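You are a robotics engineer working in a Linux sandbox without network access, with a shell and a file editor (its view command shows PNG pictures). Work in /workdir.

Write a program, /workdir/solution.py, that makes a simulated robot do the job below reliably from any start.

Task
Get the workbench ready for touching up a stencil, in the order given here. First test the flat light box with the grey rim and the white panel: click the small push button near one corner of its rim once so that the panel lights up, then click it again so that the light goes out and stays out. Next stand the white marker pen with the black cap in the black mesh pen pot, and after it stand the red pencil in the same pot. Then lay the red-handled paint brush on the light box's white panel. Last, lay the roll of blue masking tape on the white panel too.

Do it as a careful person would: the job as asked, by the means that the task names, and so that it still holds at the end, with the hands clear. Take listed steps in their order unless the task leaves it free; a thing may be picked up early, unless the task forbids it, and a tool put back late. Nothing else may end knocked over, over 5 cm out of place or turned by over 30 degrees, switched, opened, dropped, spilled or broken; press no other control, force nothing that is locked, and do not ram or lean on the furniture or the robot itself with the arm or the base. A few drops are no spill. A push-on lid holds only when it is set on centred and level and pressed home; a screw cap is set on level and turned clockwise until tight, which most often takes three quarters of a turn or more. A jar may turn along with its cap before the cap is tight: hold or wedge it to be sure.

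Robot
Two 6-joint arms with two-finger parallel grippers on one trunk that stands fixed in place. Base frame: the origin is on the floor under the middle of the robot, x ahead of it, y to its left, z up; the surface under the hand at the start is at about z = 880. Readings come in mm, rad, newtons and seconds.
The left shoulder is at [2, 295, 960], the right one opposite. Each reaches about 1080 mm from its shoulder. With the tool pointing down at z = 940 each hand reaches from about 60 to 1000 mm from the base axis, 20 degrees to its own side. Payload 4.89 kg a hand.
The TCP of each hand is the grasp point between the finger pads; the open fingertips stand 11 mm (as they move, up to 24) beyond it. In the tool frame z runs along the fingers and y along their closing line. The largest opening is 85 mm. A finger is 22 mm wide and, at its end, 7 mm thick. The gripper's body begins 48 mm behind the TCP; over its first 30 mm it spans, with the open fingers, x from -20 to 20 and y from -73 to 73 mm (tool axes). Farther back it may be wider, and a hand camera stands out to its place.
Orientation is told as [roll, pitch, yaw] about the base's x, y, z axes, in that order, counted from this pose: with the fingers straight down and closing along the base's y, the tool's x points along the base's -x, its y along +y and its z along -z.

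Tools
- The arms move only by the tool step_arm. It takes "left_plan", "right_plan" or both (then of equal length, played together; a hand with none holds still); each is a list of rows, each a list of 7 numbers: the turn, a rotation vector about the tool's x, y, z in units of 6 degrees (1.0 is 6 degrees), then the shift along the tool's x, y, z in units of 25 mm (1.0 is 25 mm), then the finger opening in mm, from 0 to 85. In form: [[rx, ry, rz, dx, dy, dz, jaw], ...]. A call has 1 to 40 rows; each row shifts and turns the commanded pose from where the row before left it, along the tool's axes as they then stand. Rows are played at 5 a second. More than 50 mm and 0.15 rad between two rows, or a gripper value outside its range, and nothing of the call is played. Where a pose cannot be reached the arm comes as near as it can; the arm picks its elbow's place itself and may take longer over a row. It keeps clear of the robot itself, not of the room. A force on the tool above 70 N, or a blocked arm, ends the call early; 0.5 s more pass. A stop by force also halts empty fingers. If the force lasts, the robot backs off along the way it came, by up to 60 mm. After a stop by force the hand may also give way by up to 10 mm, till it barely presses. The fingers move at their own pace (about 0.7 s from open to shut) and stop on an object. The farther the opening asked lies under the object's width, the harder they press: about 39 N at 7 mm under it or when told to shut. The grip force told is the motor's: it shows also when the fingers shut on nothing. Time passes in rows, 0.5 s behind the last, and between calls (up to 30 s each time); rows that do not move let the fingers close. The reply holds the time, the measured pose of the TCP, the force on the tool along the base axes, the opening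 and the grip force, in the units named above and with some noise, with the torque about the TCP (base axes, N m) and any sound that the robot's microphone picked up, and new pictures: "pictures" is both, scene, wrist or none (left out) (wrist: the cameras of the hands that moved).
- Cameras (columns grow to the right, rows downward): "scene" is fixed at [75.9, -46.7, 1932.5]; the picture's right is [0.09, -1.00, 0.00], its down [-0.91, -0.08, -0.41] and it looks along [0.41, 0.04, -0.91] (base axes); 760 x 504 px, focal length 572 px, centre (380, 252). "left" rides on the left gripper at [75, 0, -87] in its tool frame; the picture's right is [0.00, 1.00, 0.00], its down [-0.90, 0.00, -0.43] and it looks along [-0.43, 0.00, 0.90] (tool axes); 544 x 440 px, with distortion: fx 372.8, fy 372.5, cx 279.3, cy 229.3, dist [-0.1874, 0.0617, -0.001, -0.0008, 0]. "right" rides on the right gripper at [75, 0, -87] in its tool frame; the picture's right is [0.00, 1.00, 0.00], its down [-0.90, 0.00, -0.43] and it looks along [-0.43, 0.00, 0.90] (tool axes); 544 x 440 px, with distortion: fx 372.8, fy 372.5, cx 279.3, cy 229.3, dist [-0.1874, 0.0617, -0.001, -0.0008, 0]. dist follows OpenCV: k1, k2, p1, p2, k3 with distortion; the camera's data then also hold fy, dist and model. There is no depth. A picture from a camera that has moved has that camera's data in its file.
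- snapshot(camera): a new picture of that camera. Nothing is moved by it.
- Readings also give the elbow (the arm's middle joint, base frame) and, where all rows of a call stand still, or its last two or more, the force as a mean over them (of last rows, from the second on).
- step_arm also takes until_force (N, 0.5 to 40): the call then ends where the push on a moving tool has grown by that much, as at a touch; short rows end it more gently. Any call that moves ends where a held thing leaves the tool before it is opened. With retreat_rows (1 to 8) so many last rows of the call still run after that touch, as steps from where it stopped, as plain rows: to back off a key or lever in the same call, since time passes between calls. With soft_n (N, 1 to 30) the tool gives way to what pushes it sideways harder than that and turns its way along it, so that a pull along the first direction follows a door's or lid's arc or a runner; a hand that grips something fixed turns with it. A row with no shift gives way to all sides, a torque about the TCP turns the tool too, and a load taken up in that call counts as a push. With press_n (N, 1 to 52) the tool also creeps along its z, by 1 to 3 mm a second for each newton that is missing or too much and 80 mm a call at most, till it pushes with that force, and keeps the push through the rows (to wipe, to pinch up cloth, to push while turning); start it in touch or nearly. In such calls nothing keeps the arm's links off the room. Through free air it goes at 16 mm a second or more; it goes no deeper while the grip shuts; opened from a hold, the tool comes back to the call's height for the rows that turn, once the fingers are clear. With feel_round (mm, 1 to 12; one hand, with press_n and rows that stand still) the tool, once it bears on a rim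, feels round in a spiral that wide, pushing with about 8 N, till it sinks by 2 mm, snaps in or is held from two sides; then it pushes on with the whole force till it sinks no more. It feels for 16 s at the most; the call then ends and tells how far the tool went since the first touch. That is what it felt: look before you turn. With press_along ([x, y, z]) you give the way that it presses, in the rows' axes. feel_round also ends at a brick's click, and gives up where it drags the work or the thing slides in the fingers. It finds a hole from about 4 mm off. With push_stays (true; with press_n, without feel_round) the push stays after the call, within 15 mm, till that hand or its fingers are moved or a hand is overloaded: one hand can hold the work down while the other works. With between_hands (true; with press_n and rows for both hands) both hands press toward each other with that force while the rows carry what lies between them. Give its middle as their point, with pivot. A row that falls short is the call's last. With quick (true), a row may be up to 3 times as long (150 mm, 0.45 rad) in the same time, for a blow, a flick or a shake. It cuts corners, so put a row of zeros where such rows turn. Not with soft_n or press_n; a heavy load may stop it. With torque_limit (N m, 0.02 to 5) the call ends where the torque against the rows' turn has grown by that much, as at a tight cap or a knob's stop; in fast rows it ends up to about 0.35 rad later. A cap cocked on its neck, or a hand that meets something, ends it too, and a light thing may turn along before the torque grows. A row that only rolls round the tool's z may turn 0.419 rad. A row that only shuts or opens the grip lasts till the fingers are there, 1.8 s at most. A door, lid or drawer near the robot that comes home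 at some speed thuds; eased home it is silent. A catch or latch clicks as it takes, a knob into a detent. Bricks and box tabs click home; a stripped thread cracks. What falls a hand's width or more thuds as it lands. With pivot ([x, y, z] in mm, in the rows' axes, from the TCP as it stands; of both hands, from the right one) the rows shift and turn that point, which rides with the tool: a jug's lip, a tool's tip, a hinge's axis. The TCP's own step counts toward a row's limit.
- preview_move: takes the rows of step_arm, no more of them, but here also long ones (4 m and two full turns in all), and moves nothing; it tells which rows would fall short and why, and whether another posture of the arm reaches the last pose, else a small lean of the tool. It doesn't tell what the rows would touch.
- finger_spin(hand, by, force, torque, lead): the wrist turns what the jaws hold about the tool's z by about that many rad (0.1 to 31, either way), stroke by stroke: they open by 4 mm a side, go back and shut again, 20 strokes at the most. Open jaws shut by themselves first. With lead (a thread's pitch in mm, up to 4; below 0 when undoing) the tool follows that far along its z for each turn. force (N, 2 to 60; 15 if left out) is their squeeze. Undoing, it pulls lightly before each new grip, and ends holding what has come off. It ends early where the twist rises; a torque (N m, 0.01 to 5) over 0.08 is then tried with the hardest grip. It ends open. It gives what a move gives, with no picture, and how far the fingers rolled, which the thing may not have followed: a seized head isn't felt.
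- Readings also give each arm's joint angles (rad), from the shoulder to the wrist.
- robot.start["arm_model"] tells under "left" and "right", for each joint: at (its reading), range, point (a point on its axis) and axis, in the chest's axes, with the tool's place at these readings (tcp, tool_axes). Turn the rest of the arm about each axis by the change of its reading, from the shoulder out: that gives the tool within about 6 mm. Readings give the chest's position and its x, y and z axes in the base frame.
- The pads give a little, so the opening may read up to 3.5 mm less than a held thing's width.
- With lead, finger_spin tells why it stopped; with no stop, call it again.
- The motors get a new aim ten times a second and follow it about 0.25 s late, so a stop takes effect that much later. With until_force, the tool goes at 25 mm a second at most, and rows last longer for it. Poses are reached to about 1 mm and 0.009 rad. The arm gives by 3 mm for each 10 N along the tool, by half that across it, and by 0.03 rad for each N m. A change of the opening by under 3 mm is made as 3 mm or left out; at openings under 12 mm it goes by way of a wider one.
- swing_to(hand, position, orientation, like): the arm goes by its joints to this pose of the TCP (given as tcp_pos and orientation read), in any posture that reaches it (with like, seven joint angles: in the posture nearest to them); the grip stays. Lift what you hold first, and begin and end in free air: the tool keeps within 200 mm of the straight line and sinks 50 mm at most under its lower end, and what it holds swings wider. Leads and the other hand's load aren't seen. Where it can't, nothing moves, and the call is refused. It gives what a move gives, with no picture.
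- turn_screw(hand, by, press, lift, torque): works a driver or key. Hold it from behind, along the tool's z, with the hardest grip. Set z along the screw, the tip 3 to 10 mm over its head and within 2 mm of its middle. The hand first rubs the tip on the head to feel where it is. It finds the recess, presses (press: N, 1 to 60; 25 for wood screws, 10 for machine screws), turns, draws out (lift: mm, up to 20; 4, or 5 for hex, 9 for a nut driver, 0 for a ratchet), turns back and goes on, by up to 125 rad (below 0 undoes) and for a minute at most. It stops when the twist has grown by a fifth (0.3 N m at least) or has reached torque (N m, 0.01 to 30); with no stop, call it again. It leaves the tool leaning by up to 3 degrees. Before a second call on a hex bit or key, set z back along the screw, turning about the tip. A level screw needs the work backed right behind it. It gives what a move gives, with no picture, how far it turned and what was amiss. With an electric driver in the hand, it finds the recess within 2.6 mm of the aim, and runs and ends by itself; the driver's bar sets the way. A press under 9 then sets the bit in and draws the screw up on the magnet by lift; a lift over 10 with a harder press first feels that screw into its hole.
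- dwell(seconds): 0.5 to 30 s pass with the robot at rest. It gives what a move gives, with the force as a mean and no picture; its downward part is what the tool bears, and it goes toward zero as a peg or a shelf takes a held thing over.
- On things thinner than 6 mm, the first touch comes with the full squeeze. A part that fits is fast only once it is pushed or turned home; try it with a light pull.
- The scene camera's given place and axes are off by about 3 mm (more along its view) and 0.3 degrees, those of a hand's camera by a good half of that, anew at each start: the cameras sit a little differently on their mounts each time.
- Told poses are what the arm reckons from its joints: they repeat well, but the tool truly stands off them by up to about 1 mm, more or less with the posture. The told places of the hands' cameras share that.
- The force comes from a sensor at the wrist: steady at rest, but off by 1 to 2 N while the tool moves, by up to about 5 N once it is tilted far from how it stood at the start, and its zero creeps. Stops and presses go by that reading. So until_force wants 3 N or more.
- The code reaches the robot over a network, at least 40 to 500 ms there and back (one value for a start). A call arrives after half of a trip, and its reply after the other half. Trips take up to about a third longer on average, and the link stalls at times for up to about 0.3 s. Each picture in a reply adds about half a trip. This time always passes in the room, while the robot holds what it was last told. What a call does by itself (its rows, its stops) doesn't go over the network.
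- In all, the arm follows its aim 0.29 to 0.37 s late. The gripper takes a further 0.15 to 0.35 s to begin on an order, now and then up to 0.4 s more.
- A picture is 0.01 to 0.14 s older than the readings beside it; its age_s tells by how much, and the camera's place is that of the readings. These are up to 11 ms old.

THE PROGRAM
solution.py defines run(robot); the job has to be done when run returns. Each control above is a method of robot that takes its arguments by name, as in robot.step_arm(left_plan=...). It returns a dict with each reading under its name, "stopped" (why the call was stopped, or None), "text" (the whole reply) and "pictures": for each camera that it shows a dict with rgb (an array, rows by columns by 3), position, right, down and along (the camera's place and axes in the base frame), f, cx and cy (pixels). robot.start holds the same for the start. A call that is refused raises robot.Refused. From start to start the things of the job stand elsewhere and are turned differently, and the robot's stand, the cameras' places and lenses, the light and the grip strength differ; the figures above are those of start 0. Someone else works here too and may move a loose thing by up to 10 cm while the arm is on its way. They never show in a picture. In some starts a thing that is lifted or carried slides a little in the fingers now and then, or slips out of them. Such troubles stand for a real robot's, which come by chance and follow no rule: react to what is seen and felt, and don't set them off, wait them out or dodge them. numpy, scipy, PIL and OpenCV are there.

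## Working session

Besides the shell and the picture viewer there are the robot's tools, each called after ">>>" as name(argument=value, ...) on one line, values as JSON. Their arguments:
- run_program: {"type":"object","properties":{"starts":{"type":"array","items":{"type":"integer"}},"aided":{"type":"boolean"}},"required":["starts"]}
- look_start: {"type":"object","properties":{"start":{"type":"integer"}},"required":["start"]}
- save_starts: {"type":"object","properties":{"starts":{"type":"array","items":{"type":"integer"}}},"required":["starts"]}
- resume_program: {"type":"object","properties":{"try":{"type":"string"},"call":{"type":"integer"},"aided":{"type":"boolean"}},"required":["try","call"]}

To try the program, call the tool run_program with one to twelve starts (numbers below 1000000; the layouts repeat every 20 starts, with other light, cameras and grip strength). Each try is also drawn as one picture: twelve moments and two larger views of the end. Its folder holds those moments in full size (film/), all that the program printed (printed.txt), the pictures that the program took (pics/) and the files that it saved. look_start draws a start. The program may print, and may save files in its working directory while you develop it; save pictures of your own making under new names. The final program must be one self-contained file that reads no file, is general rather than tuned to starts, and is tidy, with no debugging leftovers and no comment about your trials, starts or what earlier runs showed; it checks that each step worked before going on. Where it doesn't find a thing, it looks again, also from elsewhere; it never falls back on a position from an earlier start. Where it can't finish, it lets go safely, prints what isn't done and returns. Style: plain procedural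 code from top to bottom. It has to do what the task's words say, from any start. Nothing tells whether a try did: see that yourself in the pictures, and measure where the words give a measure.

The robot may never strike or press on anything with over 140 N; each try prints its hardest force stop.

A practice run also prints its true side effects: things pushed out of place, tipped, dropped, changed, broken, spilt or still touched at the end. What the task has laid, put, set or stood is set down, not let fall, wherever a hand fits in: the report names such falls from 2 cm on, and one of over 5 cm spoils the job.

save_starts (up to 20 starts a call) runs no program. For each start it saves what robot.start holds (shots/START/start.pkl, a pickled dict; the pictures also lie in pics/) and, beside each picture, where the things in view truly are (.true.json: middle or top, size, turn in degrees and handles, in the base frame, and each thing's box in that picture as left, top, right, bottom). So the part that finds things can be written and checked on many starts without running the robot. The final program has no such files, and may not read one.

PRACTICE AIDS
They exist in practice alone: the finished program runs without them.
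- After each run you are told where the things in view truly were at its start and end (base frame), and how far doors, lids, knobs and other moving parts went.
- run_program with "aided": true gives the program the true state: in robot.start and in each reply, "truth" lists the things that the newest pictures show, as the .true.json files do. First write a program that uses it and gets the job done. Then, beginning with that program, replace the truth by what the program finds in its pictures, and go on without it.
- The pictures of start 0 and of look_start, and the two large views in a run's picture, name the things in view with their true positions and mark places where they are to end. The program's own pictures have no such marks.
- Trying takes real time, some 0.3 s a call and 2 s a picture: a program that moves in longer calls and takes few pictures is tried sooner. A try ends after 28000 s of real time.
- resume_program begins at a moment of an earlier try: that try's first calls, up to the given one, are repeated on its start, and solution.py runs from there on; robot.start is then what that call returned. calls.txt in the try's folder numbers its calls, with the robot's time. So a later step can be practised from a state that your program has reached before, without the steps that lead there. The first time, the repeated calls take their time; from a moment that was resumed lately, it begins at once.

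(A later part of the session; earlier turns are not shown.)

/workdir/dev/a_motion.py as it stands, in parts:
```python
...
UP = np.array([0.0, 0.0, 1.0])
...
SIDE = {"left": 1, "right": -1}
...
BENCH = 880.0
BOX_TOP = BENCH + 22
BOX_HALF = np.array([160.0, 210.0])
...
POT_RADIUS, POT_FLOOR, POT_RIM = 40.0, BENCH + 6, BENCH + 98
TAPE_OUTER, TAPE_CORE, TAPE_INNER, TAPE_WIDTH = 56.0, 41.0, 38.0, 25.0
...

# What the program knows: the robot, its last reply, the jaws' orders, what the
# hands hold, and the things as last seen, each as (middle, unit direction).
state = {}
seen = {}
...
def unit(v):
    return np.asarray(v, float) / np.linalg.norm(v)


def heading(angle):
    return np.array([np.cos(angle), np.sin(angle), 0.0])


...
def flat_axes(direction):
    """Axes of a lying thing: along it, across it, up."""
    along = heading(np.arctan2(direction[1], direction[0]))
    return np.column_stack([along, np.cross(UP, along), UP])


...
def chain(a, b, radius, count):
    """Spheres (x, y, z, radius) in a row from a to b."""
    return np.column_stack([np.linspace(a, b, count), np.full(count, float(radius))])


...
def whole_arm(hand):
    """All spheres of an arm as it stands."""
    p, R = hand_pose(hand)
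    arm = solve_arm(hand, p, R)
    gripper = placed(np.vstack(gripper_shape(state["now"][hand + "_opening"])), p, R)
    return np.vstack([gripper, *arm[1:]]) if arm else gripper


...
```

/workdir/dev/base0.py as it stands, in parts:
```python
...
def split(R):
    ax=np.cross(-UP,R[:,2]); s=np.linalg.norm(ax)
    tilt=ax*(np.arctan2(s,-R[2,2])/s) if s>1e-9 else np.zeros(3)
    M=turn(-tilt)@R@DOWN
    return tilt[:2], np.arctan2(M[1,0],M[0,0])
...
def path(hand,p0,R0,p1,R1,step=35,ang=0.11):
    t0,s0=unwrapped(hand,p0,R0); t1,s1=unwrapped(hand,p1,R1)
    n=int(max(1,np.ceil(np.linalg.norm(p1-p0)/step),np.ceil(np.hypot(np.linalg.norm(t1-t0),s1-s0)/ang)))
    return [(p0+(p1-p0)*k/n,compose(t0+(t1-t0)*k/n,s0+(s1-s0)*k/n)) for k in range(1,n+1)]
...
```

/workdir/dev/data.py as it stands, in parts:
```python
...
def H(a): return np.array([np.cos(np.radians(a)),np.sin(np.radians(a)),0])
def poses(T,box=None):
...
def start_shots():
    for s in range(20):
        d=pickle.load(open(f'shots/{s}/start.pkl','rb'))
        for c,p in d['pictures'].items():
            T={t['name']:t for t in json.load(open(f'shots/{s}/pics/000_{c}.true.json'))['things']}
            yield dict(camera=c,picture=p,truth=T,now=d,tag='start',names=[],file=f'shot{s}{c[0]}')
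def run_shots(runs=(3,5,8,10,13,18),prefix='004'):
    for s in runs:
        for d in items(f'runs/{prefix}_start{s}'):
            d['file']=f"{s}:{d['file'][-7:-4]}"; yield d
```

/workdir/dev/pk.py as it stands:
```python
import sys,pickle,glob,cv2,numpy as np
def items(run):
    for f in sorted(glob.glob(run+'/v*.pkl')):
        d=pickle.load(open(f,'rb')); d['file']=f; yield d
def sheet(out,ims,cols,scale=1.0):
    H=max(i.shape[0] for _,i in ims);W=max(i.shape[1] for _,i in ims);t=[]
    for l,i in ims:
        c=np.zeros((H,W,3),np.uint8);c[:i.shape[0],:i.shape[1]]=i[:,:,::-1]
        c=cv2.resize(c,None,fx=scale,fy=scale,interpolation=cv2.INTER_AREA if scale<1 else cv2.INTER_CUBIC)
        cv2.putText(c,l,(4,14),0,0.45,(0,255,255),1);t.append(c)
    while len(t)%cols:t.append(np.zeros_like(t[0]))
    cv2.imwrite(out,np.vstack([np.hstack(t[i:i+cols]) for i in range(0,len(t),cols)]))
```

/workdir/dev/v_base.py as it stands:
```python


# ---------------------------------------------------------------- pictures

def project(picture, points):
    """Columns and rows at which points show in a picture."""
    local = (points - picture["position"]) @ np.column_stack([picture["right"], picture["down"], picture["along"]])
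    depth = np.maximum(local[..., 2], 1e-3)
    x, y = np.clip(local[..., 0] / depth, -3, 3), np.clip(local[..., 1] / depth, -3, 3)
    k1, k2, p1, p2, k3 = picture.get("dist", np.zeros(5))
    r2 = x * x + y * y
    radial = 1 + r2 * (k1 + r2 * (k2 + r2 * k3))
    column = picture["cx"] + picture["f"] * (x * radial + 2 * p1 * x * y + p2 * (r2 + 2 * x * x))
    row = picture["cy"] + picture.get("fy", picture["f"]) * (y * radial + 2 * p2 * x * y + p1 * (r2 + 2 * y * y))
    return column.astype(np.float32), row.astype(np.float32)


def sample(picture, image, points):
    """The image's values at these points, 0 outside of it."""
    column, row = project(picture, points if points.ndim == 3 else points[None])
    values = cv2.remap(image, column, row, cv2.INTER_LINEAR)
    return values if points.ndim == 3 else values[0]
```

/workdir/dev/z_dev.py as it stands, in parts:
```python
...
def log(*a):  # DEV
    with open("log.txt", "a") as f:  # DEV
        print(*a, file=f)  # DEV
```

View /workdir/dev/s.png

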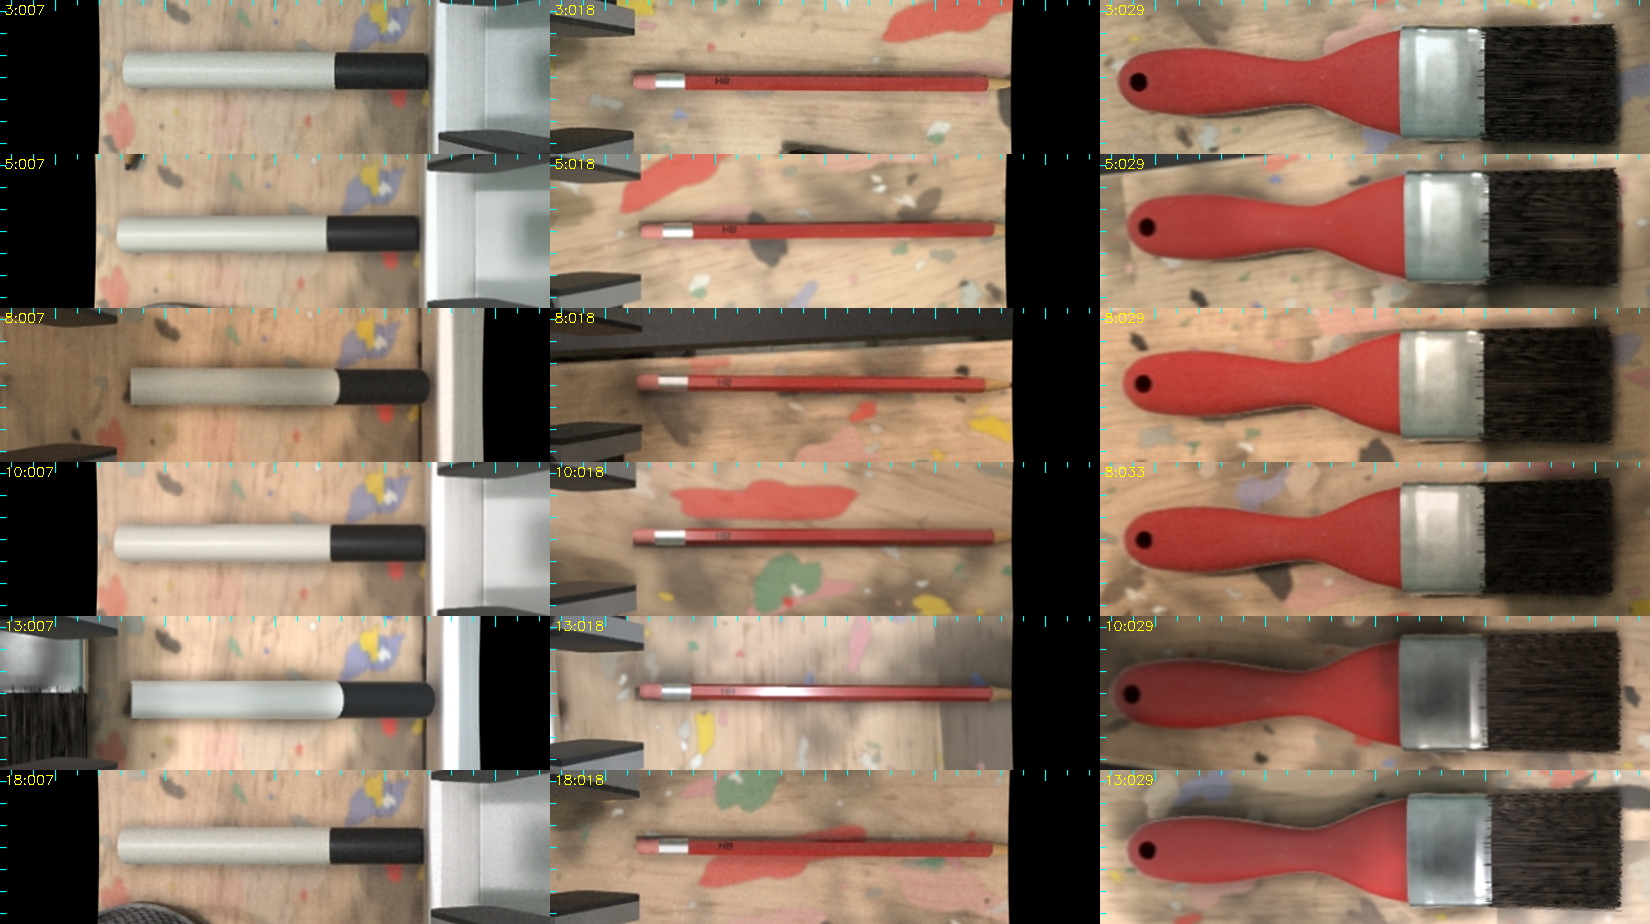

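```bash
cd /workdir && cat > /tmp/a.py <<'E'
import sys; sys.path.insert(0,'dev')
from data import *
import itertools
import matplotlib
E
python3 /tmp/a.py 2>&1 | tail -1; cat > /tmp/a.py <<'E'
import sys; sys.path.insert(0,'dev')
from data import *
import itertools
exec(open('dev/a_motion.py').read()); exec(open('dev/v_base.py').read())
parts={'mwhite':('marker',-60,20,0,3),'mcap':('marker',32,60,0,3),'pred':('pencil',-55,68,0,1),'pwood':('pencil',-55,68,12,1),'bred':('brush',-95,5,0,6),'bfer':('brush',18,45,0,15),'bbri':('brush',56,104,0,18),'tblue':('tape',-10,10,48,2),'panel':('box',-100,100,0,150),'rim':('box',130,150,0,130),'pot':('pot',-15,15,0,15),'iron':('iron',-100,20,35,4)}
S={k:{'s':[],'w':[]} for k in parts}
for d in itertools.chain(start_shots(),run_shots()):
    if d['tag'] not in (None,'start'): continue
    P=poses(d['truth']); pic=d['picture']
    for k,(n,a,b,off,hw) in parts.items():
        if n not in P: continue
        m,dr=P[n]; m=m.copy()
        if n=='tape': m+=dr*12; dr=H(0)
        if n=='pot': m[2]=885
        A=flat_axes(dr); u,v=np.meshgrid(np.linspace(a,b,20),np.linspace(off-hw,off+hw,5))
        pts=m+u[...,None]*A[:,0]+v[...,None]*A[:,1]
        c,r=project(pic,pts)
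        if c.min()<0 or r.min()<0 or c.max()>pic['rgb'].shape[1] or r.max()>pic['rgb'].shape[0]*(1 if d['camera']=='scene' else .55): continue
        col=np.median(sample(pic,pic['rgb'],pts).reshape(-1,3),0)+8.
        S[k]['s' if d['camera']=='scene' else 'w'].append([col.max()-8,np.log(col[0]/col[1]),np.log(col[0]/col[2]),np.log(col[2]/col[1])])
np.set_printoptions(precision=2,suppress=True,linewidth=200)
print('        max  R/G  R/B  B/G (pct 5,25,50,75,95)')
for k in S:
    for c in 'sw':
        a=np.array(S[k][c])
        if len(a): print('%7s'%k,c,'%3d'%len(a),*[np.percentile(a[:,i],[5,25,50,75,95]).round(0 if i==0 else 2) for i in range(4)])
E
python3 /tmp/a.py
```

```text
ModuleNotFoundError: No module named 'matplotlib'
        max  R/G  R/B  B/G (pct 5,25,50,75,95)
 mwhite s  41 [ 93. 166. 211. 224. 239.] [-0.03 -0.01 -0.    0.03  0.14] [0.02 0.04 0.07 0.14 0.4 ] [-0.26 -0.09 -0.06 -0.05 -0.03]
 mwhite w  35 [185. 200. 212. 221. 236.] [-0.03 -0.01  0.    0.02  0.05] [-0.01  0.02  0.06  0.09  0.14] [-0.1  -0.07 -0.05 -0.04 -0.02]
   mcap s  41 [ 39.  49.  53.  60. 139.] [-0.05 -0.02  0.    0.06  0.16] [-0.03  0.    0.05  0.12  0.47] [-0.31 -0.13 -0.03 -0.02  0.  ]
   mcap w  40 [40. 41. 48. 52. 57.] [-0.04 -0.02  0.    0.02  0.06] [-0.06 -0.02  0.02  0.06  0.11] [-0.06 -0.04 -0.02  0.    0.02]
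   pred s  38 [116. 132. 150. 183. 187.] [0.28 0.45 0.62 0.78 0.93] [0.46 0.57 0.79 0.94 1.09] [-0.27 -0.19 -0.16 -0.13 -0.08]
   pred w  30 [110. 139. 149. 166. 182.] [0.48 0.64 0.76 0.85 0.93] [0.57 0.76 0.87 1.   1.07] [-0.2  -0.16 -0.13 -0.11 -0.04]
  pwood s  38 [143. 171. 185. 203. 208.] [0.1  0.13 0.15 0.17 0.25] [0.27 0.32 0.35 0.37 0.42] [-0.31 -0.2  -0.18 -0.16 -0.13]
  pwood w  28 [168. 185. 194. 205. 217.] [0.12 0.14 0.17 0.22 0.24] [0.29 0.32 0.36 0.4  0.46] [-0.24 -0.2  -0.18 -0.17 -0.15]
   bred s  57 [150. 170. 184. 195. 205.] [0.44 0.67 0.75 0.91 0.94] [0.58 0.74 0.81 0.99 1.02] [-0.15 -0.09 -0.07 -0.06 -0.03]
   bred w  16 [158. 174. 183. 192. 206.] [0.62 0.81 0.93 0.94 0.99] [0.64 0.89 0.99 1.03 1.11] [-0.12 -0.1  -0.07 -0.07 -0.02]
   bfer s  57 [101. 129. 176. 237. 255.] [-0.05 -0.03 -0.01  0.    0.03] [-0.    0.01  0.02  0.04  0.1 ] [-0.08 -0.06 -0.05 -0.03 -0.  ]
   bfer w  25 [108. 134. 166. 194. 247.] [-0.07 -0.04 -0.01  0.01  0.03] [-0.05 -0.01  0.02  0.06  0.12] [-0.1  -0.06 -0.04 -0.03  0.  ]
   bbri s  57 [29. 34. 42. 46. 50.] [0.05 0.1  0.11 0.13 0.15] [0.2  0.23 0.25 0.28 0.34] [-0.2  -0.16 -0.14 -0.13 -0.1 ]
   bbri w  20 [17. 33. 40. 42. 47.] [0.09 0.1  0.12 0.14 0.16] [0.19 0.23 0.26 0.31 0.34] [-0.2  -0.16 -0.14 -0.12 -0.09]
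  tblue s  57 [127. 152. 162. 168. 180.] [-0.36 -0.29 -0.26 -0.23 -0.21] [-0.82 -0.72 -0.68 -0.61 -0.48] [0.27 0.38 0.42 0.44 0.46]
  tblue w  15 [ 92. 105. 158. 162. 186.] [-0.47 -0.45 -0.31 -0.27 -0.26] [-0.98 -0.95 -0.74 -0.69 -0.65] [0.39 0.41 0.43 0.49 0.51]
  panel s  57 [194. 208. 215. 229. 252.] [-0.06 -0.04 -0.03 -0.02  0.01] [-0.05 -0.03 -0.02  0.03  0.08] [-0.11 -0.03 -0.01 -0.    0.01]
    rim s  50 [114. 125. 138. 143. 149.] [-0.12 -0.11 -0.09 -0.07 -0.04] [-0.09 -0.07 -0.06 -0.03  0.02] [-0.06 -0.05 -0.05 -0.04 -0.02]
    pot s  57 [ 66.  73.  81.  92. 114.] [-0.02 -0.01  0.    0.14  0.37] [0.   0.02 0.06 0.23 0.42] [-0.14 -0.06 -0.04 -0.02 -0.01]
    pot w  28 [47. 50. 64. 74. 87.] [-0.02 -0.01  0.01  0.02  0.07] [-0.02  0.02  0.06  0.07  0.15] [-0.09 -0.05 -0.04 -0.03  0.  ]
   iron s  55 [ 93. 131. 134. 151. 157.] [-0.27 -0.26 -0.24 -0.19 -0.02] [-0.22 -0.19 -0.13 -0.11  0.06] [-0.15 -0.07 -0.07 -0.05 -0.01]
   iron w   1 [158. 158. 158. 158. 158.] [0.01 0.01 0.01 0.01 0.01] [0.13 0.13 0.13 0.13 0.13] [-0.12 -0.12 -0.12 -0.12 -0.12]
```

```bash
cd /workdir && cat > dev/b_vision.py <<'E'


# ---------------------------------------------------------------- pictures

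def ramp(value, low, high):
    return np.clip((value - low) / (high - low), 0, 1)


def project(picture, points):
    """Columns, rows and depths at which points show in a picture."""
    axes = np.float32([picture["right"], picture["down"], picture["along"]])
    x, y, depth = axes @ np.float32(points - np.float32(picture["position"])).reshape(-1, 3).T
    x, y = np.clip(x / np.maximum(depth, 1e-3), -3, 3), np.clip(y / np.maximum(depth, 1e-3), -3, 3)
    if "dist" in picture:
        k1, k2, p1, p2, k3 = map(float, picture["dist"])
        r2 = x * x + y * y
        radial = 1 + r2 * (k1 + r2 * (k2 + r2 * k3))
        x, y = x * radial + 2 * p1 * x * y + p2 * (r2 + 2 * x * x), y * radial + 2 * p2 * x * y + p1 * (r2 + 2 * y * y)
    column = float(picture["cx"]) + float(picture["f"]) * x
    row = float(picture["cy"]) + float(picture.get("fy", picture["f"])) * y
    return [value.reshape(points.shape[:-1]) for value in (column, row, depth)]


def with_colours(picture):
    """Adds "colours": a map from 0 to 1 for each colour, NaN where the robot is in the way."""
    rgb = cv2.GaussianBlur(np.float32(picture["rgb"]), (0, 0), 0.7)
    r, g, b = np.log(rgb + 8).transpose(2, 0, 1)
    level = rgb.max(axis=2)
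    maps = np.float32([ramp(r - g, 0.25, 0.6) * ramp(g - b, 0.6, 0.4),
                       ramp(b - g, 0.1, 0.3) * ramp(b - r, 0.2, 0.45),
                       ramp(level, 150, 70),
                       ramp(np.abs(r - b), 0.3, 0.14) * ramp(np.abs(r - g), 0.3, 0.18) * ramp(level, 65, 105),
                       ramp(g - r, 0.1, 0.2) * ramp(b - g, 0.1, 0.03) * ramp(level, 70, 110),
                       level / 255])
    hidden = np.ones(level.shape, np.uint8)
    hidden[2:-2, 2:-2] = 0
    spheres = np.vstack([whole_arm(hand) for hand in SIDE])
    for column, row, depth, radius in zip(*project(picture, spheres[:, :3]), spheres[:, 3]):
        if depth > 1.5 * radius:
            cv2.circle(hidden, (int(column), int(row)), int(picture["f"] * radius / depth + 2), 1, -1)
    maps[:, hidden > 0] = np.nan
    return {**picture, "colours": maps}


def colour_at(view, colour, points):
    """How much of this colour shows at each point; NaN where the point can't be seen."""
    _, height, width = view["colours"].shape
    column, row, _ = project(view, points)
    row = np.float32(np.clip(row, 0, height - 2) + np.float32(colour * height))
    values = cv2.remap(view["colours"].reshape(-1, width), np.clip(column, 0, width - 2).reshape(len(points), -1),
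                       row.reshape(len(points), -1), cv2.INTER_LINEAR)
    return values.reshape(column.shape)


# ---------------------------------------------------------------- outlines

def outline(name):
    """A thing's edges in its own axes, as rows of colour, then twice a point and its outward direction.

    A row counts only as far as both of its edges show, which tells a thin thing from a border.
    """
    def edge(colour, point, outward):
        return [colour, *point, *outward, *point, *outward]

    def span(colour, a, b):
        way = unit(np.subtract(b, a))
        return [colour, *a, *-way, *b, *way]

    def across(colour, places, halves):
        return [span(colour, (a, -h, 0), (a, h, 0)) for a, h in zip(places, np.broadcast_to(halves, len(places)))]

    def lengthwise(colour, a, b, height):
        return [edge(colour, (a, 0, height), (-1, 0, 0)), edge(colour, (b, 0, height), (1, 0, 0))]

    circle = [heading(angle) for angle in np.radians(np.arange(0, 360, 18))]
    if name == "marker":
        rows = (across(PALE, np.linspace(-60, 20, 8), 8.5) + across(DARK, np.linspace(31, 60, 6), 8.5)
                + lengthwise(PALE, -66, 26, 6) + lengthwise(DARK, 26, 66, 6))
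    elif name == "pencil":
        rows = (across(RED, np.linspace(-58, 70, 14), 3.8) + lengthwise(RED, -63, 75, 2)
                + across(PALE, [-70], 3.8) + lengthwise(PALE, -76, -63, 2))
    elif name == "brush":
        rows = (across(RED, [-100, -85, -70, -50, -30, -15, -5, 5], [13, 15, 14.5, 12, 10.5, 16, 20, 23])
                + across(DARK, np.linspace(56, 104, 6), 26) + lengthwise(RED, -112, 13, 5) + lengthwise(DARK, 50, 110, 5))
    elif name == "tape":
        rows = [span(BLUE, TAPE_CORE * out + TAPE_WIDTH / 2 * UP, TAPE_OUTER * out + TAPE_WIDTH / 2 * UP) for out in circle]
    elif name == "pot":
        rim = (POT_RIM - BENCH - 3) * UP
        rows = [row for out in circle for row in (edge(DARK, 38 * out + 3 * UP, out),
                                                  span(DARK, 37 * out + rim, 41 * out + rim))]
    elif name == "button":
        rows = [span(DARK, -8 * out, 8 * out) for out in circle[:10]]
    elif name == "iron":
        rows = [edge(TEAL, (a, s * half, 0), unit((slope, s, 0))) for s in (-1, 1) for a, half, slope in
                ((-120, 50, 0), (-90, 53, 0), (-60, 55, 0), (-30, 55, 0), (0, 52, 0.15), (30, 46, 0.25),
                 (60, 38, 0.3), (90, 27, 0.4))] + [edge(TEAL, (-137, b, 0), (-1, 0, 0)) for b in (-35, 35)]
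    else:
        steps = np.linspace(-0.9, 0.9, 10)
        rows = [edge(PALE, (s * BOX_HALF[0], t * BOX_HALF[1], 0), (s, 0, 0)) for s in (-1, 1) for t in steps]
        rows += [edge(PALE, (t * BOX_HALF[0], s * BOX_HALF[1], 0), (0, s, 0)) for s in (-1, 1) for t in steps]
    rows = np.float32(rows)
    return rows[:, 0], rows[:, 1:].reshape(-1, 2, 2, 3)


def contrasts(view, name, middles, directions, margin):
    """For each pose and each row of the outline: its colour just inside less that just outside."""
    colours, edges = OUTLINES[name]
    if name == "tape":
        first, third = np.cross([0, 1, 0], directions), directions
    else:
        first, third = directions, view["position"] - middles if name in PENS else UP
    second = np.cross(third, first)
    axes = np.stack([first, second, np.cross(first, second)], axis=1)
    axes = np.float32(axes / np.linalg.norm(axes, axis=2, keepdims=True))
    points, outward = ((edges[:, :, k].reshape(-1, 3) @ axes).reshape(len(axes), -1, 2, 3) for k in (0, 1))
    points += np.float32(middles)[:, None, None]
    if name in ("tape", "box"):
        # Where a side wall faces the camera, the outline runs along the wall's foot.
        facing = ((np.float32(view["position"]) - points) * outward).sum(axis=3) > 0
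        facing[:, :, 0] &= name == "box"
        points -= facing[..., None] * axes[:, None, None, 2] * (TAPE_WIDTH if name == "tape" else 18)
    width = np.linalg.norm(edges[:, 0, 0] - edges[:, 1, 0], axis=1)
    inset = np.float32(np.where(width > 0, np.minimum(margin, width / 2), margin))[:, None, None]
    steps = (colour_at(view, colours[:, None], points - inset * outward)
             - colour_at(view, colours[:, None], points + np.float32(margin) * outward))
    return np.fmin(steps[..., 0], steps[..., 1])


def scores(view, name, middles, directions, margin):
    batches = [contrasts(view, name, middles[k:k + 4000], directions[k:k + 4000], margin)
               for k in range(0, len(middles), 4000)]
    return np.nan_to_num(np.vstack(batches), nan=0.15).mean(axis=1)


def refine(view, name, middle, direction, shifts, turns):
    """Fits a pose that may vary along `shifts` and `turns`: (middle, direction, contrast, share in view)."""
    moves = np.array([[*s, 0, 0, 0] for s in shifts] + [[0, 0, 0, *t] for t in turns])
    pixel = np.linalg.norm(middle - view["position"]) / view["f"]
    random = np.random.default_rng(0)
    mean, spread = np.zeros(len(moves)), np.eye(len(moves))
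    for margin in np.geomspace(4 + pixel, 0.6 + pixel, 12):
        tries = np.vstack([mean, random.multivariate_normal(mean, spread, 300)])
        poses = np.hstack([middle, direction]) + tries @ moves
        best = tries[np.argsort(-scores(view, name, poses[:, :3], poses[:, 3:], margin))[:30]]
        spread = 0.3 * spread + 0.7 * (best - mean).T @ (best - mean) / len(best)
        mean = best.mean(axis=0)
    middle, direction = middle + (mean @ moves)[:3], unit(direction + (mean @ moves)[3:])
    steps = contrasts(view, name, middle[None], direction[None], 2 + pixel)[0]
    shown = ~np.isnan(steps)
    return middle, direction, steps[shown].mean() if shown.any() else 0.0, shown.mean()


def in_box(points, half=BOX_HALF, shift=0.0):
    """Which points lie over the light box, or over a rectangle of it."""
    if "box" not in seen:
        return np.zeros(points.shape[:-1], bool)
    middle, direction = seen["box"]
    return (np.abs(((points - middle) @ flat_axes(direction))[..., :2] - [shift, 0]) < half).all(axis=-1)


def ground(points):
    return np.where(in_box(points), BOX_TOP, BENCH)


def find(view, name, near=None, reach=0.0):
    """Searches a view for a resting thing, on all the bench or near a point: (middle, direction) or None."""
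    colour, height, cell, angles, least = SEARCH[name]
    low, high = WORK_AREA if near is None else (near[:2] - reach, near[:2] + reach)
    places = np.stack(np.meshgrid(np.arange(low[0], high[0], cell), np.arange(low[1], high[1], cell), [0.0]), -1)[:, :, 0]
    places[..., 2] = height + (BENCH if name in ("box", "button") else ground(places))
    if colour is None:
        places = places.reshape(-1, 3)
    else:
        shade = np.nan_to_num(colour_at(view, colour, places))
        places = places[shade - cv2.blur(shade, (15, 15)) > 0.2]
    if not len(places):
        return None
    directions = np.tile([UP] if name == "tape" else [heading(a) for a in np.radians(angles)], (len(places), 1))
    middles = np.repeat(places, len(angles), axis=0)
    merit = scores(view, name, middles, directions, max(cell, 3.0))
    fits = []
    for _ in range(4):
        k = merit.argmax()
        middle, direction = middles[k], directions[k]
        along, across = np.eye(3)[:2] if name == "tape" else flat_axes(direction).T[:2]
        shifts, turns = [cell * along * (2 if name in PENS else 1), cell * across], [0.04 * across] * (len(angles) > 1)
        if name == "tape":
            ray = unit(middle - view["position"])
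            shifts, turns = shifts + [6 * ray] * (np.linalg.norm(middle - view["position"]) < 400), [0.1 * along, 0.1 * across]
        fits.append(refine(view, name, middle, direction, shifts, turns))
        merit[(np.linalg.norm(middles - middle, axis=1) < 25) & (directions @ direction > 0.9)] = -1
    state["fits"] = fits  # DEV
    middle, direction, contrast, share = max(fits, key=lambda fit: (fit[2] - 0.15) * fit[3])
    return (middle, direction) if contrast > least and share > 0.4 else None


OUTLINES = {name: outline(name) for name in SEARCH}
E
python3 - <<'E'
s=open('/workdir/dev/a_motion.py').read()
s=s.replace('''
# What the program knows''','''PENS = ("marker", "pencil")

RED, BLUE, DARK, PALE, TEAL, BRIGHT = range(6)
WORK_AREA = (np.array([150.0, -520.0]), np.array([850.0, 480.0]))
# For each thing: the colour at its middle, the height of that middle, the search's
# step and angles, and the least contrast along its outline that counts as found.
SEARCH = {"box": (None, 22.0, 14.0, range(-40, 41, 5), 0.3),
          "button": (DARK, 24.0, 3.0, [0], 0.25),
          "iron": (None, 45.0, 14.0, range(0, 360, 15), 0.3),
          "pot": (None, 0.0, 4.0, [0], 0.2),
          "tape": (None, 18.0, 5.0, [0], 0.5),
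          "marker": (PALE, 8.5, 5.0, range(0, 360, 6), 0.4),
          "pencil": (RED, 3.8, 3.0, range(0, 360, 3), 0.35),
          "brush": (RED, 8.5, 7.0, range(0, 360, 6), 0.4)}

# What the program knows''',1)
open('/workdir/dev/a_motion.py','w').write(s)
E
cat > dev/t_vis.py <<'E'
import sys,time,itertools; sys.path.insert(0,'dev')
from data import *
exec(open('dev/a_motion.py').read()); exec(open('dev/b_vision.py').read())
names=sys.argv[2].split(','); mode=sys.argv[1]
src={'start':lambda:(d for d in start_shots() if d['camera']=='scene'),
     'startw':lambda:(d for d in start_shots() if d['camera']!='scene'),
     'rest':lambda:(d for d in run_shots() if d['camera']=='scene' and d['tag'] is None and d['file'][-3:] in('001','006','007')),
     'wrist':lambda:(d for d in run_shots() if d['camera']!='scene' and d['tag'] is None and d['names'])}[mode]
for n in names:
  print('==',n); T=0;N=0
  for d in src():
    P=poses(d['truth']); state['now']=d['now']; seen.clear()
    if 'box' in P and n!='box': seen['box']=P['box']
    if 'box' in P: P['button']=(P['box'][0]+[140,165,2],heading(0))
    if mode=='wrist' and d['names'][0]!={'button':'box'}.get(n,n): continue
    if mode=='startw' and n not in P: continue
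    v=with_colours(d['picture']); t=time.time(); state['fits']=[]
    r=find(v,n,*((P[n][0]+[7,-5,0],40 if n=='button' else 120) if n in P and (mode=='wrist' or n=='button') else ())); T+=time.time()-t;N+=1
    F=state['fits']
    if n in P:
        good=[f for f in F if np.linalg.norm((f[0]-P[n][0])[:2])<20]; bad=[f for f in F if np.linalg.norm((f[0]-P[n][0])[:2])>=40]
    else: good=[];bad=F
    k=lambda f:(f[2]-.15)*f[3]
    o=d['file']+(' ok ' if r is not None and n in P and np.linalg.norm((r[0]-P[n][0])[:2])<20 else ' -- ' if r is None else ' WRONG ')
    if good:
        f=max(good,key=k); o+='e%s a%.1f c%.2f s%.2f'%((f[0]-P[n][0]).round(1)[:3 if n=='tape' else 2],np.degrees(np.arccos(np.clip(f[1]@P[n][1],-1,1))),f[2],f[3])
    if bad: f=max(bad,key=k); o+=' |x%.2f %.2f'%(f[2],f[3])
    print(o.replace('  ',' '),end=' ;  ' if N%2 else '\n')
  print('\ntime %.2f'%(T/max(N,1)))
E
python3 dev/t_vis.py start box,iron,pot,tape
```

```text
== box
shot0s ok e[-4.4 0.6] a0.4 c0.73 s0.93 |x0.35 0.82 ;  shot1s ok e[2.2 2.1] a0.3 c0.86 s0.68 |x0.54 0.72
shot2s ok e[3.8 2.2] a0.3 c0.79 s1.00 |x0.43 0.90 ;  shot3s ok e[-4.2 1.2] a0.1 c0.90 s0.88 |x0.44 0.88
shot4s ok e[-1.6 -4.4] a0.0 c0.62 s0.65 |x0.33 0.75 ;  shot5s ok e[-0.7 -5.6] a0.3 c0.90 s0.62 |x0.51 0.70
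shot6s ok e[-2.8 -7.9] a0.2 c0.73 s0.72 |x0.37 0.70 ;  shot7s ok e[ 4.3 -3. ] a0.5 c0.89 s0.95 |x0.43 0.93
shot8s ok e[-4.1 3.1] a0.1 c0.84 s0.95 |x0.44 0.95 ;  shot9s ok e[ 0.5 -6.9] a0.5 c0.40 s0.80 |x0.30 0.82
shot10s ok e[-0.4 -3. ] a0.4 c0.89 s0.93 |x0.62 0.72 ;  shot11s ok e[0.4 1.9] a0.5 c0.91 s0.88 |x0.43 1.00
shot12s ok e[-4.5 -6.1] a1.1 c0.68 s0.75 |x0.39 0.72 ;  shot13s ok e[3.4 4.3] a0.1 c0.66 s0.68
shot14s ok e[ 2. -7.5] a0.2 c0.48 s0.93 ;  shot15s ok e[ 0.5 -3.4] a0.3 c0.95 s0.70 |x0.48 0.85
shot16s ok e[-0.8 4.4] a0.5 c0.72 s0.70 |x0.42 0.78 ;  shot17s ok e[10.5 2.8] a0.6 c0.89 s0.57 |x0.39 0.90
shot18s ok e[0. 1.3] a0.3 c0.84 s0.93 |x0.51 0.72 ;  shot19s ok e[0.9 0.9] a0.0 c0.79 s0.82 |x0.34 0.90

time 0.50
== iron
shot0s -- e[-11.3  8.6] a172.6 c0.92 s0.22 |x0.92 0.22 ;  shot1s WRONG e[-17.8  3.5] a178.0 c0.51 s0.61 |x0.54 0.61
shot2s ok e[-8.7 14.2] a172.0 c0.71 s0.56 |x0.61 0.56 ;  shot3s -- |x0.78 0.22
shot4s -- |x0.49 0.11 ;  shot5s WRONG e[-3.8 3.9] a174.3 c0.45 s0.89 |x0.47 0.89
shot6s -- e[ -2.9 -10.4] a179.4 c0.74 s0.39 ;  shot7s WRONG |x0.53 0.83
shot8s -- e[-11.1 13.9] a11.7 c0.59 s0.28 |x0.49 0.33 ;  shot9s WRONG e[-5.3 -2.2] a176.7 c0.60 s0.61 |x0.57 0.72
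shot10s ok e[-17.1  3. ] a12.5 c0.69 s0.44 ;  shot11s ok e[-2.5 9.2] a174.5 c0.47 s0.89 |x0.44 0.89
shot12s ok e[-0.8 0.7] a179.6 c0.49 s0.89 |x0.41 0.83 ;  shot13s ok e[-15.3 -1.1] a16.5 c0.48 s1.00 |x0.37 1.00
shot14s ok e[1.8 5.7] a177.0 c0.33 s0.44 |x0.23 0.56 ;  shot15s ok e[-2.1 8.5] a175.8 c0.41 s1.00 |x0.41 1.00
shot16s ok e[-6.6 14.2] a173.5 c0.63 s0.61 |x0.49 0.72 ;  shot17s ok e[-8.2 8.9] a176.2 c0.41 s1.00
shot18s -- e[0.8 5. ] a179.5 c0.95 s0.28 |x0.20 1.00 ;  shot19s WRONG |x0.48 1.00

time 0.20
== pot
shot0s ok e[-1.6 -0.7] a0.0 c0.40 s1.00 |x0.49 0.15 ;  shot1s ok e[2.2 1.5] a0.0 c0.33 s0.85 |x0.93 0.07
shot2s ok e[ 2.4 -0.1] a0.0 c0.33 s1.00 |x0.32 0.17 ;  shot3s ok e[-3.8 -0.8] a0.0 c0.35 s1.00 |x0.38 0.25
shot4s ok e[-7.1 -2.3] a0.0 c0.38 s1.00 |x0.84 0.05 ;  shot5s ok e[-0.3 -3.8] a0.0 c0.29 s1.00 |x1.00 0.10
shot6s ok e[-0.9 -6.8] a0.0 c0.41 s1.00 |x0.33 0.38 ;  shot7s WRONG e[ 3.8 -2.2] a0.0 c0.23 s1.00 |x0.45 0.45
shot8s WRONG |x0.28 0.57 ;  shot9s ok e[-1.4 -6. ] a0.0 c0.30 s1.00 |x0.28 0.20
shot10s ok e[ 0.1 -1.5] a0.0 c0.39 s1.00 |x0.93 0.12 ;  shot11s ok e[0.9 1. ] a0.0 c0.31 s1.00 |x0.62 0.20
shot12s ok e[-2. -4.1] a0.0 c0.30 s1.00 |x0.75 0.10 ;  shot13s ok e[3.6 0.8] a0.0 c0.30 s1.00 |x0.34 0.47
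shot14s -- |x0.26 0.38 ;  shot15s -- |x0.66 0.35
shot16s ok e[-1.8 4.3] a0.0 c0.32 s1.00 |x0.32 0.15 ;  shot17s ok e[9. 5.1] a0.0 c0.37 s1.00 |x0.29 0.50
shot18s ok e[-0.6 2. ] a0.0 c0.31 s1.00 |x0.23 1.00 ;  shot19s ok e[ 3.5 -3.4] a0.0 c0.24 s1.00 |x0.52 0.15

time 0.24
== tapeTraceback (most recent call last):
  File "/workdir/dev/t_vis.py", line 18, in <module>
    r=find(v,n,*((P[n][0]+[7,-5,0],40 if n=='button' else 120) if n in P and (mode=='wrist' or n=='button') else ())); T+=time.time()-t;N+=1
  File "<string>", line 189, in find
TypeError: can't multiply sequence by non-int of type 'numpy.bool'
```

```bash
cd /workdir && sed -i 's/\[6 \* ray\] \* (np.linalg.norm(middle - view\["position"\]) < 400)/[6 * ray] * int(np.linalg.norm(middle - view["position"]) < 400)/' dev/b_vision.py && cat > /tmp/a.py <<'E'
import sys; sys.path.insert(0,'dev')
from data import *
exec(open('dev/a_motion.py').read()); exec(open('dev/b_vision.py').read())
def ortho(pic,m,a,hu,hv,res):
    A=flat_axes(a); u,v=np.meshgrid(np.arange(-hu,hu,res),np.arange(-hv,hv,res))
    c,r,_=project(pic,m+u[...,None]*A[:,0]+v[...,None]*A[:,1])
    im=cv2.remap(pic['rgb'],c,r,cv2.INTER_CUBIC)
    for k in range(-200,200,10):
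        if abs(k)<hu: im[0:(10 if k%50==0 else 5),int((k+hu)/res)]=(255,255,0)
        if abs(k)<hv: im[int((k+hv)/res),0:(10 if k%50==0 else 5)]=(255,255,0)
    return im
I=[];Pp=[]
for d in run_shots():
    if d['file'][-3:]=='001':
        P=poses(d['truth']); m=P['iron'][0].copy(); m[2]=925
        I.append((d['file'],ortho(d['picture'],m,heading(0),170,85,0.85)))
for d in start_shots():
    if d['camera']=='scene' and d['file'][4:-1] in('0','5','7','9','14','19','8','15','11','13','17','18'):
        P=poses(d['truth'])
        if 'pot' in P: m=P['pot'][0].copy(); m[2]=885; Pp.append((d['file'],ortho(d['picture'],m,heading(0),70,70,0.7)))
sheet('/tmp/1.png',I,3); sheet('/tmp/2.png',Pp,6)
a,b=cv2.imread('/tmp/1.png'),cv2.imread('/tmp/2.png'); cv2.imwrite('dev/s.png',np.vstack([a[:,:1200],b[:,:1200]]))
E
python3 /tmp/a.py; python3 dev/t_vis.py start tape,marker,pencil,brush
```

```text
== tape
shot0s ok e[ 3.9 0.4 -8. ] a2.3 c1.00 s1.00 |x0.38 0.10 ;  shot1s ok e[ 4.4 2.4 -8. ] a7.6 c0.98 s0.95 |x0.40 0.25
shot2s ok e[ 6.4 -0.1 -8. ] a6.6 c1.00 s1.00 |x0.00 0.00 ;  shot3s ok e[-0.9 1.7 -5. ] a7.8 c1.00 s0.80 |x0.00 0.00
shot4s ok e[-4. -2. -8.] a5.8 c1.00 s1.00 |x0.00 0.00 ;  shot5s ok e[ 4.6 -1.8 -7. ] a3.8 c1.00 s1.00 |x0.29 0.35
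shot6s ok e[ 5.3 -3.8 -8. ] a6.9 c1.00 s1.00 |x0.27 0.10 ;  shot7s ok e[ 7. -0.5 -8. ] a9.4 c0.98 s0.85 |x1.00 0.10
shot8s ok e[-3.5 -0.4 -6. ] a12.5 c1.00 s0.75 |x0.52 0.20 ;  shot9s ok e[ 1. -4.8 -7. ] a9.0 c0.98 s1.00 |x0.00 0.00
shot10s ok e[ 1.3 0.8 -8. ] a9.8 c0.98 s1.00 |x0.00 0.00 ;  shot11s ok e[ 3.3 3.1 -8. ] a7.3 c1.00 s1.00 |x0.43 0.20
shot12s ok e[-0.8 -0.3 -5. ] a10.0 c1.00 s1.00 |x0.41 0.15 ;  shot13s ok e[ 1.5 4.1 -8. ] a24.3 c0.71 s0.70 |x0.27 0.15
shot14s ok e[-0.5 -2.4 -8. ] a11.5 c0.97 s1.00 |x0.00 0.00 ;  shot15s ok e[-0.3 -1.8 -6. ] a10.1 c0.96 s1.00 |x0.30 0.25
shot16s ok e[ 0.1 5.7 -8. ] a5.5 c0.99 s1.00 |x0.30 0.15 ;  shot17s ok e[12.5 8.6 -5. ] a7.4 c0.99 s1.00 |x0.25 0.25
shot18s ok e[ 1.8 2.4 -8. ] a8.5 c1.00 s1.00 |x0.17 0.05 ;  shot19s ok e[ 3.6 -3.3 -8. ] a22.0 c1.00 s0.70 |x0.24 0.20

time 0.16
== marker
shot0s ok e[0.5 0.5] a0.1 c0.84 s1.00 |x0.51 1.00 ;  shot1s ok e[4.2 1.5] a0.2 c0.81 s1.00 |x0.72 0.83
shot2s ok e[5.8 0.5] a0.5 c0.78 s1.00 |x0.38 1.00 ;  shot3s ok e[-1.3 -0.1] a0.2 c0.85 s1.00 |x0.46 1.00
shot4s ok e[-5. -2.8] a0.4 c0.84 s1.00 |x0.56 1.00 ;  shot5s ok e[ 1.7 -3.8] a0.1 c0.85 s1.00 |x0.47 1.00
shot6s ok e[ 0.6 -5.2] a0.1 c0.78 s1.00 |x0.78 0.50 ;  shot7s ok e[ 5.6 -1.7] a0.1 c0.85 s1.00 |x0.41 1.00
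shot8s ok e[-1.7 0.7] a0.5 c0.82 s1.00 |x0.47 1.00 ;  shot9s ok e[ 2.8 -6.5] a0.4 c0.46 s1.00 |x0.32 0.78
shot10s ok e[ 1.1 -2. ] a0.0 c0.94 s1.00 |x0.45 1.00 ;  shot11s ok e[1.7 2.1] a0.2 c0.92 s1.00 |x0.43 1.00
shot12s ok e[-2.1 -1.9] a0.6 c0.76 s1.00 |x0.52 1.00 ;  shot13s ok e[4. 2.8] a0.1 c0.88 s1.00 |x0.88 0.44
shot14s ok e[ 0.4 -3.7] a0.6 c0.70 s1.00 |x0.52 1.00 ;  shot15s ok e[ 1.2 -3.1] a0.1 c0.92 s1.00 |x0.46 1.00
shot16s ok e[-0.8 5.8] a0.5 c0.88 s1.00 |x0.51 1.00 ;  shot17s ok e[10.9 6. ] a0.1 c0.88 s1.00 |x0.39 1.00
shot18s ok e[0.7 1.1] a0.0 c0.83 s1.00 |x0.39 0.83 ;  shot19s ok e[ 4.5 -1.9] a0.6 c0.72 s1.00 |x0.40 0.67

time 0.44
== pencil
shot0s ok e[-0.5 1.9] a0.4 c0.97 s1.00 ;  shot1s ok e[ 3.8 -0.9] a0.2 c0.70 s0.79 |x0.81 0.42
shot2s ok e[4. 0.7] a1.3 c0.83 s1.00 ;  shot3s ok e[-2.9 -0.1] a0.0 c0.97 s1.00
shot4s ok e[-5.7 -2.7] a0.2 c0.73 s1.00 |x0.44 1.00 ;  shot5s ok e[-1.1 -3.8] a0.5 c0.99 s1.00
shot6s ok e[-1.3 -5.5] a0.6 c0.76 s1.00 ;  shot7s ok e[ 4.2 -1.8] a0.3 c0.99 s1.00
shot8s ok e[-1.2 1. ] a0.4 c0.95 s1.00 ;  shot9s ok e[-0.3 -9.3] a0.1 c0.82 s1.00
shot10s ok e[ 0.3 -2.2] a0.1 c0.56 s1.00 ;  shot11s ok e[1. 2.2] a0.5 c0.90 s0.53 |x0.58 0.79
shot12s ok e[-2.4 -1.7] a0.0 c0.86 s1.00 ;  shot13s ok e[2.4 4.2] a0.3 c0.86 s0.74 |x0.46 1.00
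shot14s ok e[ 0.6 -4.5] a0.0 c0.72 s1.00 ;  shot15s ok e[ 0.5 -5.3] a0.7 c0.95 s0.47
shot16s ok e[-1.4 6. ] a0.1 c0.62 s1.00 |x0.23 1.00 ;  shot17s ok e[8.6 5.7] a0.3 c0.98 s1.00
shot18s ok e[-0.5 -0.2] a0.0 c0.68 s1.00 |x0.41 1.00 ;  shot19s ok e[ 4.7 -2.3] a0.7 c1.00 s0.79

time 0.22
== brush
shot0s ok e[0.3 0.1] a0.1 c0.95 s1.00 |x0.29 0.94 ;  shot1s ok e[3.2 1.5] a0.3 c0.86 s1.00 |x0.90 0.33
shot2s ok e[4.5 1.1] a0.0 c0.95 s1.00 |x0.31 1.00 ;  shot3s ok e[-2.7 -0.1] a0.6 c0.72 s1.00 |x0.20 1.00
shot4s ok e[-6.3 -2.9] a0.3 c0.86 s1.00 |x0.31 1.00 ;  shot5s ok e[-0.5 -2. ] a0.1 c0.81 s1.00 |x0.18 1.00
shot6s ok e[-0.2 -3.8] a0.1 c0.86 s1.00 |x0.23 1.00 ;  shot7s ok e[ 5.4 -2.7] a0.6 c0.66 s1.00 |x0.17 1.00
shot8s ok e[-1.5 0.7] a0.4 c0.70 s1.00 |x0.24 1.00 ;  shot9s ok e[-0.6 -6.9] a0.2 c0.72 s1.00 |x0.36 0.56
shot10s ok e[ 0.4 -2.6] a0.5 c0.85 s1.00 |x0.50 0.56 ;  shot11s ok e[1.4 1.5] a0.1 c0.88 s1.00 |x0.26 1.00
shot12s ok e[-1.6 -1.5] a0.4 c0.84 s0.94 |x0.47 0.50 ;  shot13s ok e[4.2 2. ] a0.8 c0.60 s0.89 |x0.37 1.00
shot14s ok e[ 0.5 -3.4] a0.3 c0.76 s1.00 |x0.29 1.00 ;  shot15s ok e[-0. -2.8] a0.3 c0.90 s1.00 |x0.62 0.50
shot16s ok e[-0.3 5.3] a0.4 c0.84 s1.00 |x0.26 1.00 ;  shot17s ok e[9.5 6.5] a0.6 c0.83 s1.00 |x0.37 1.00
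shot18s ok e[-1.6 -0.6] a0.7 c0.65 s1.00 |x0.27 1.00 ;  shot19s ok e[ 5.6 -2.2] a0.2 c0.76 s1.00 |x0.37 1.00

time 0.06
```

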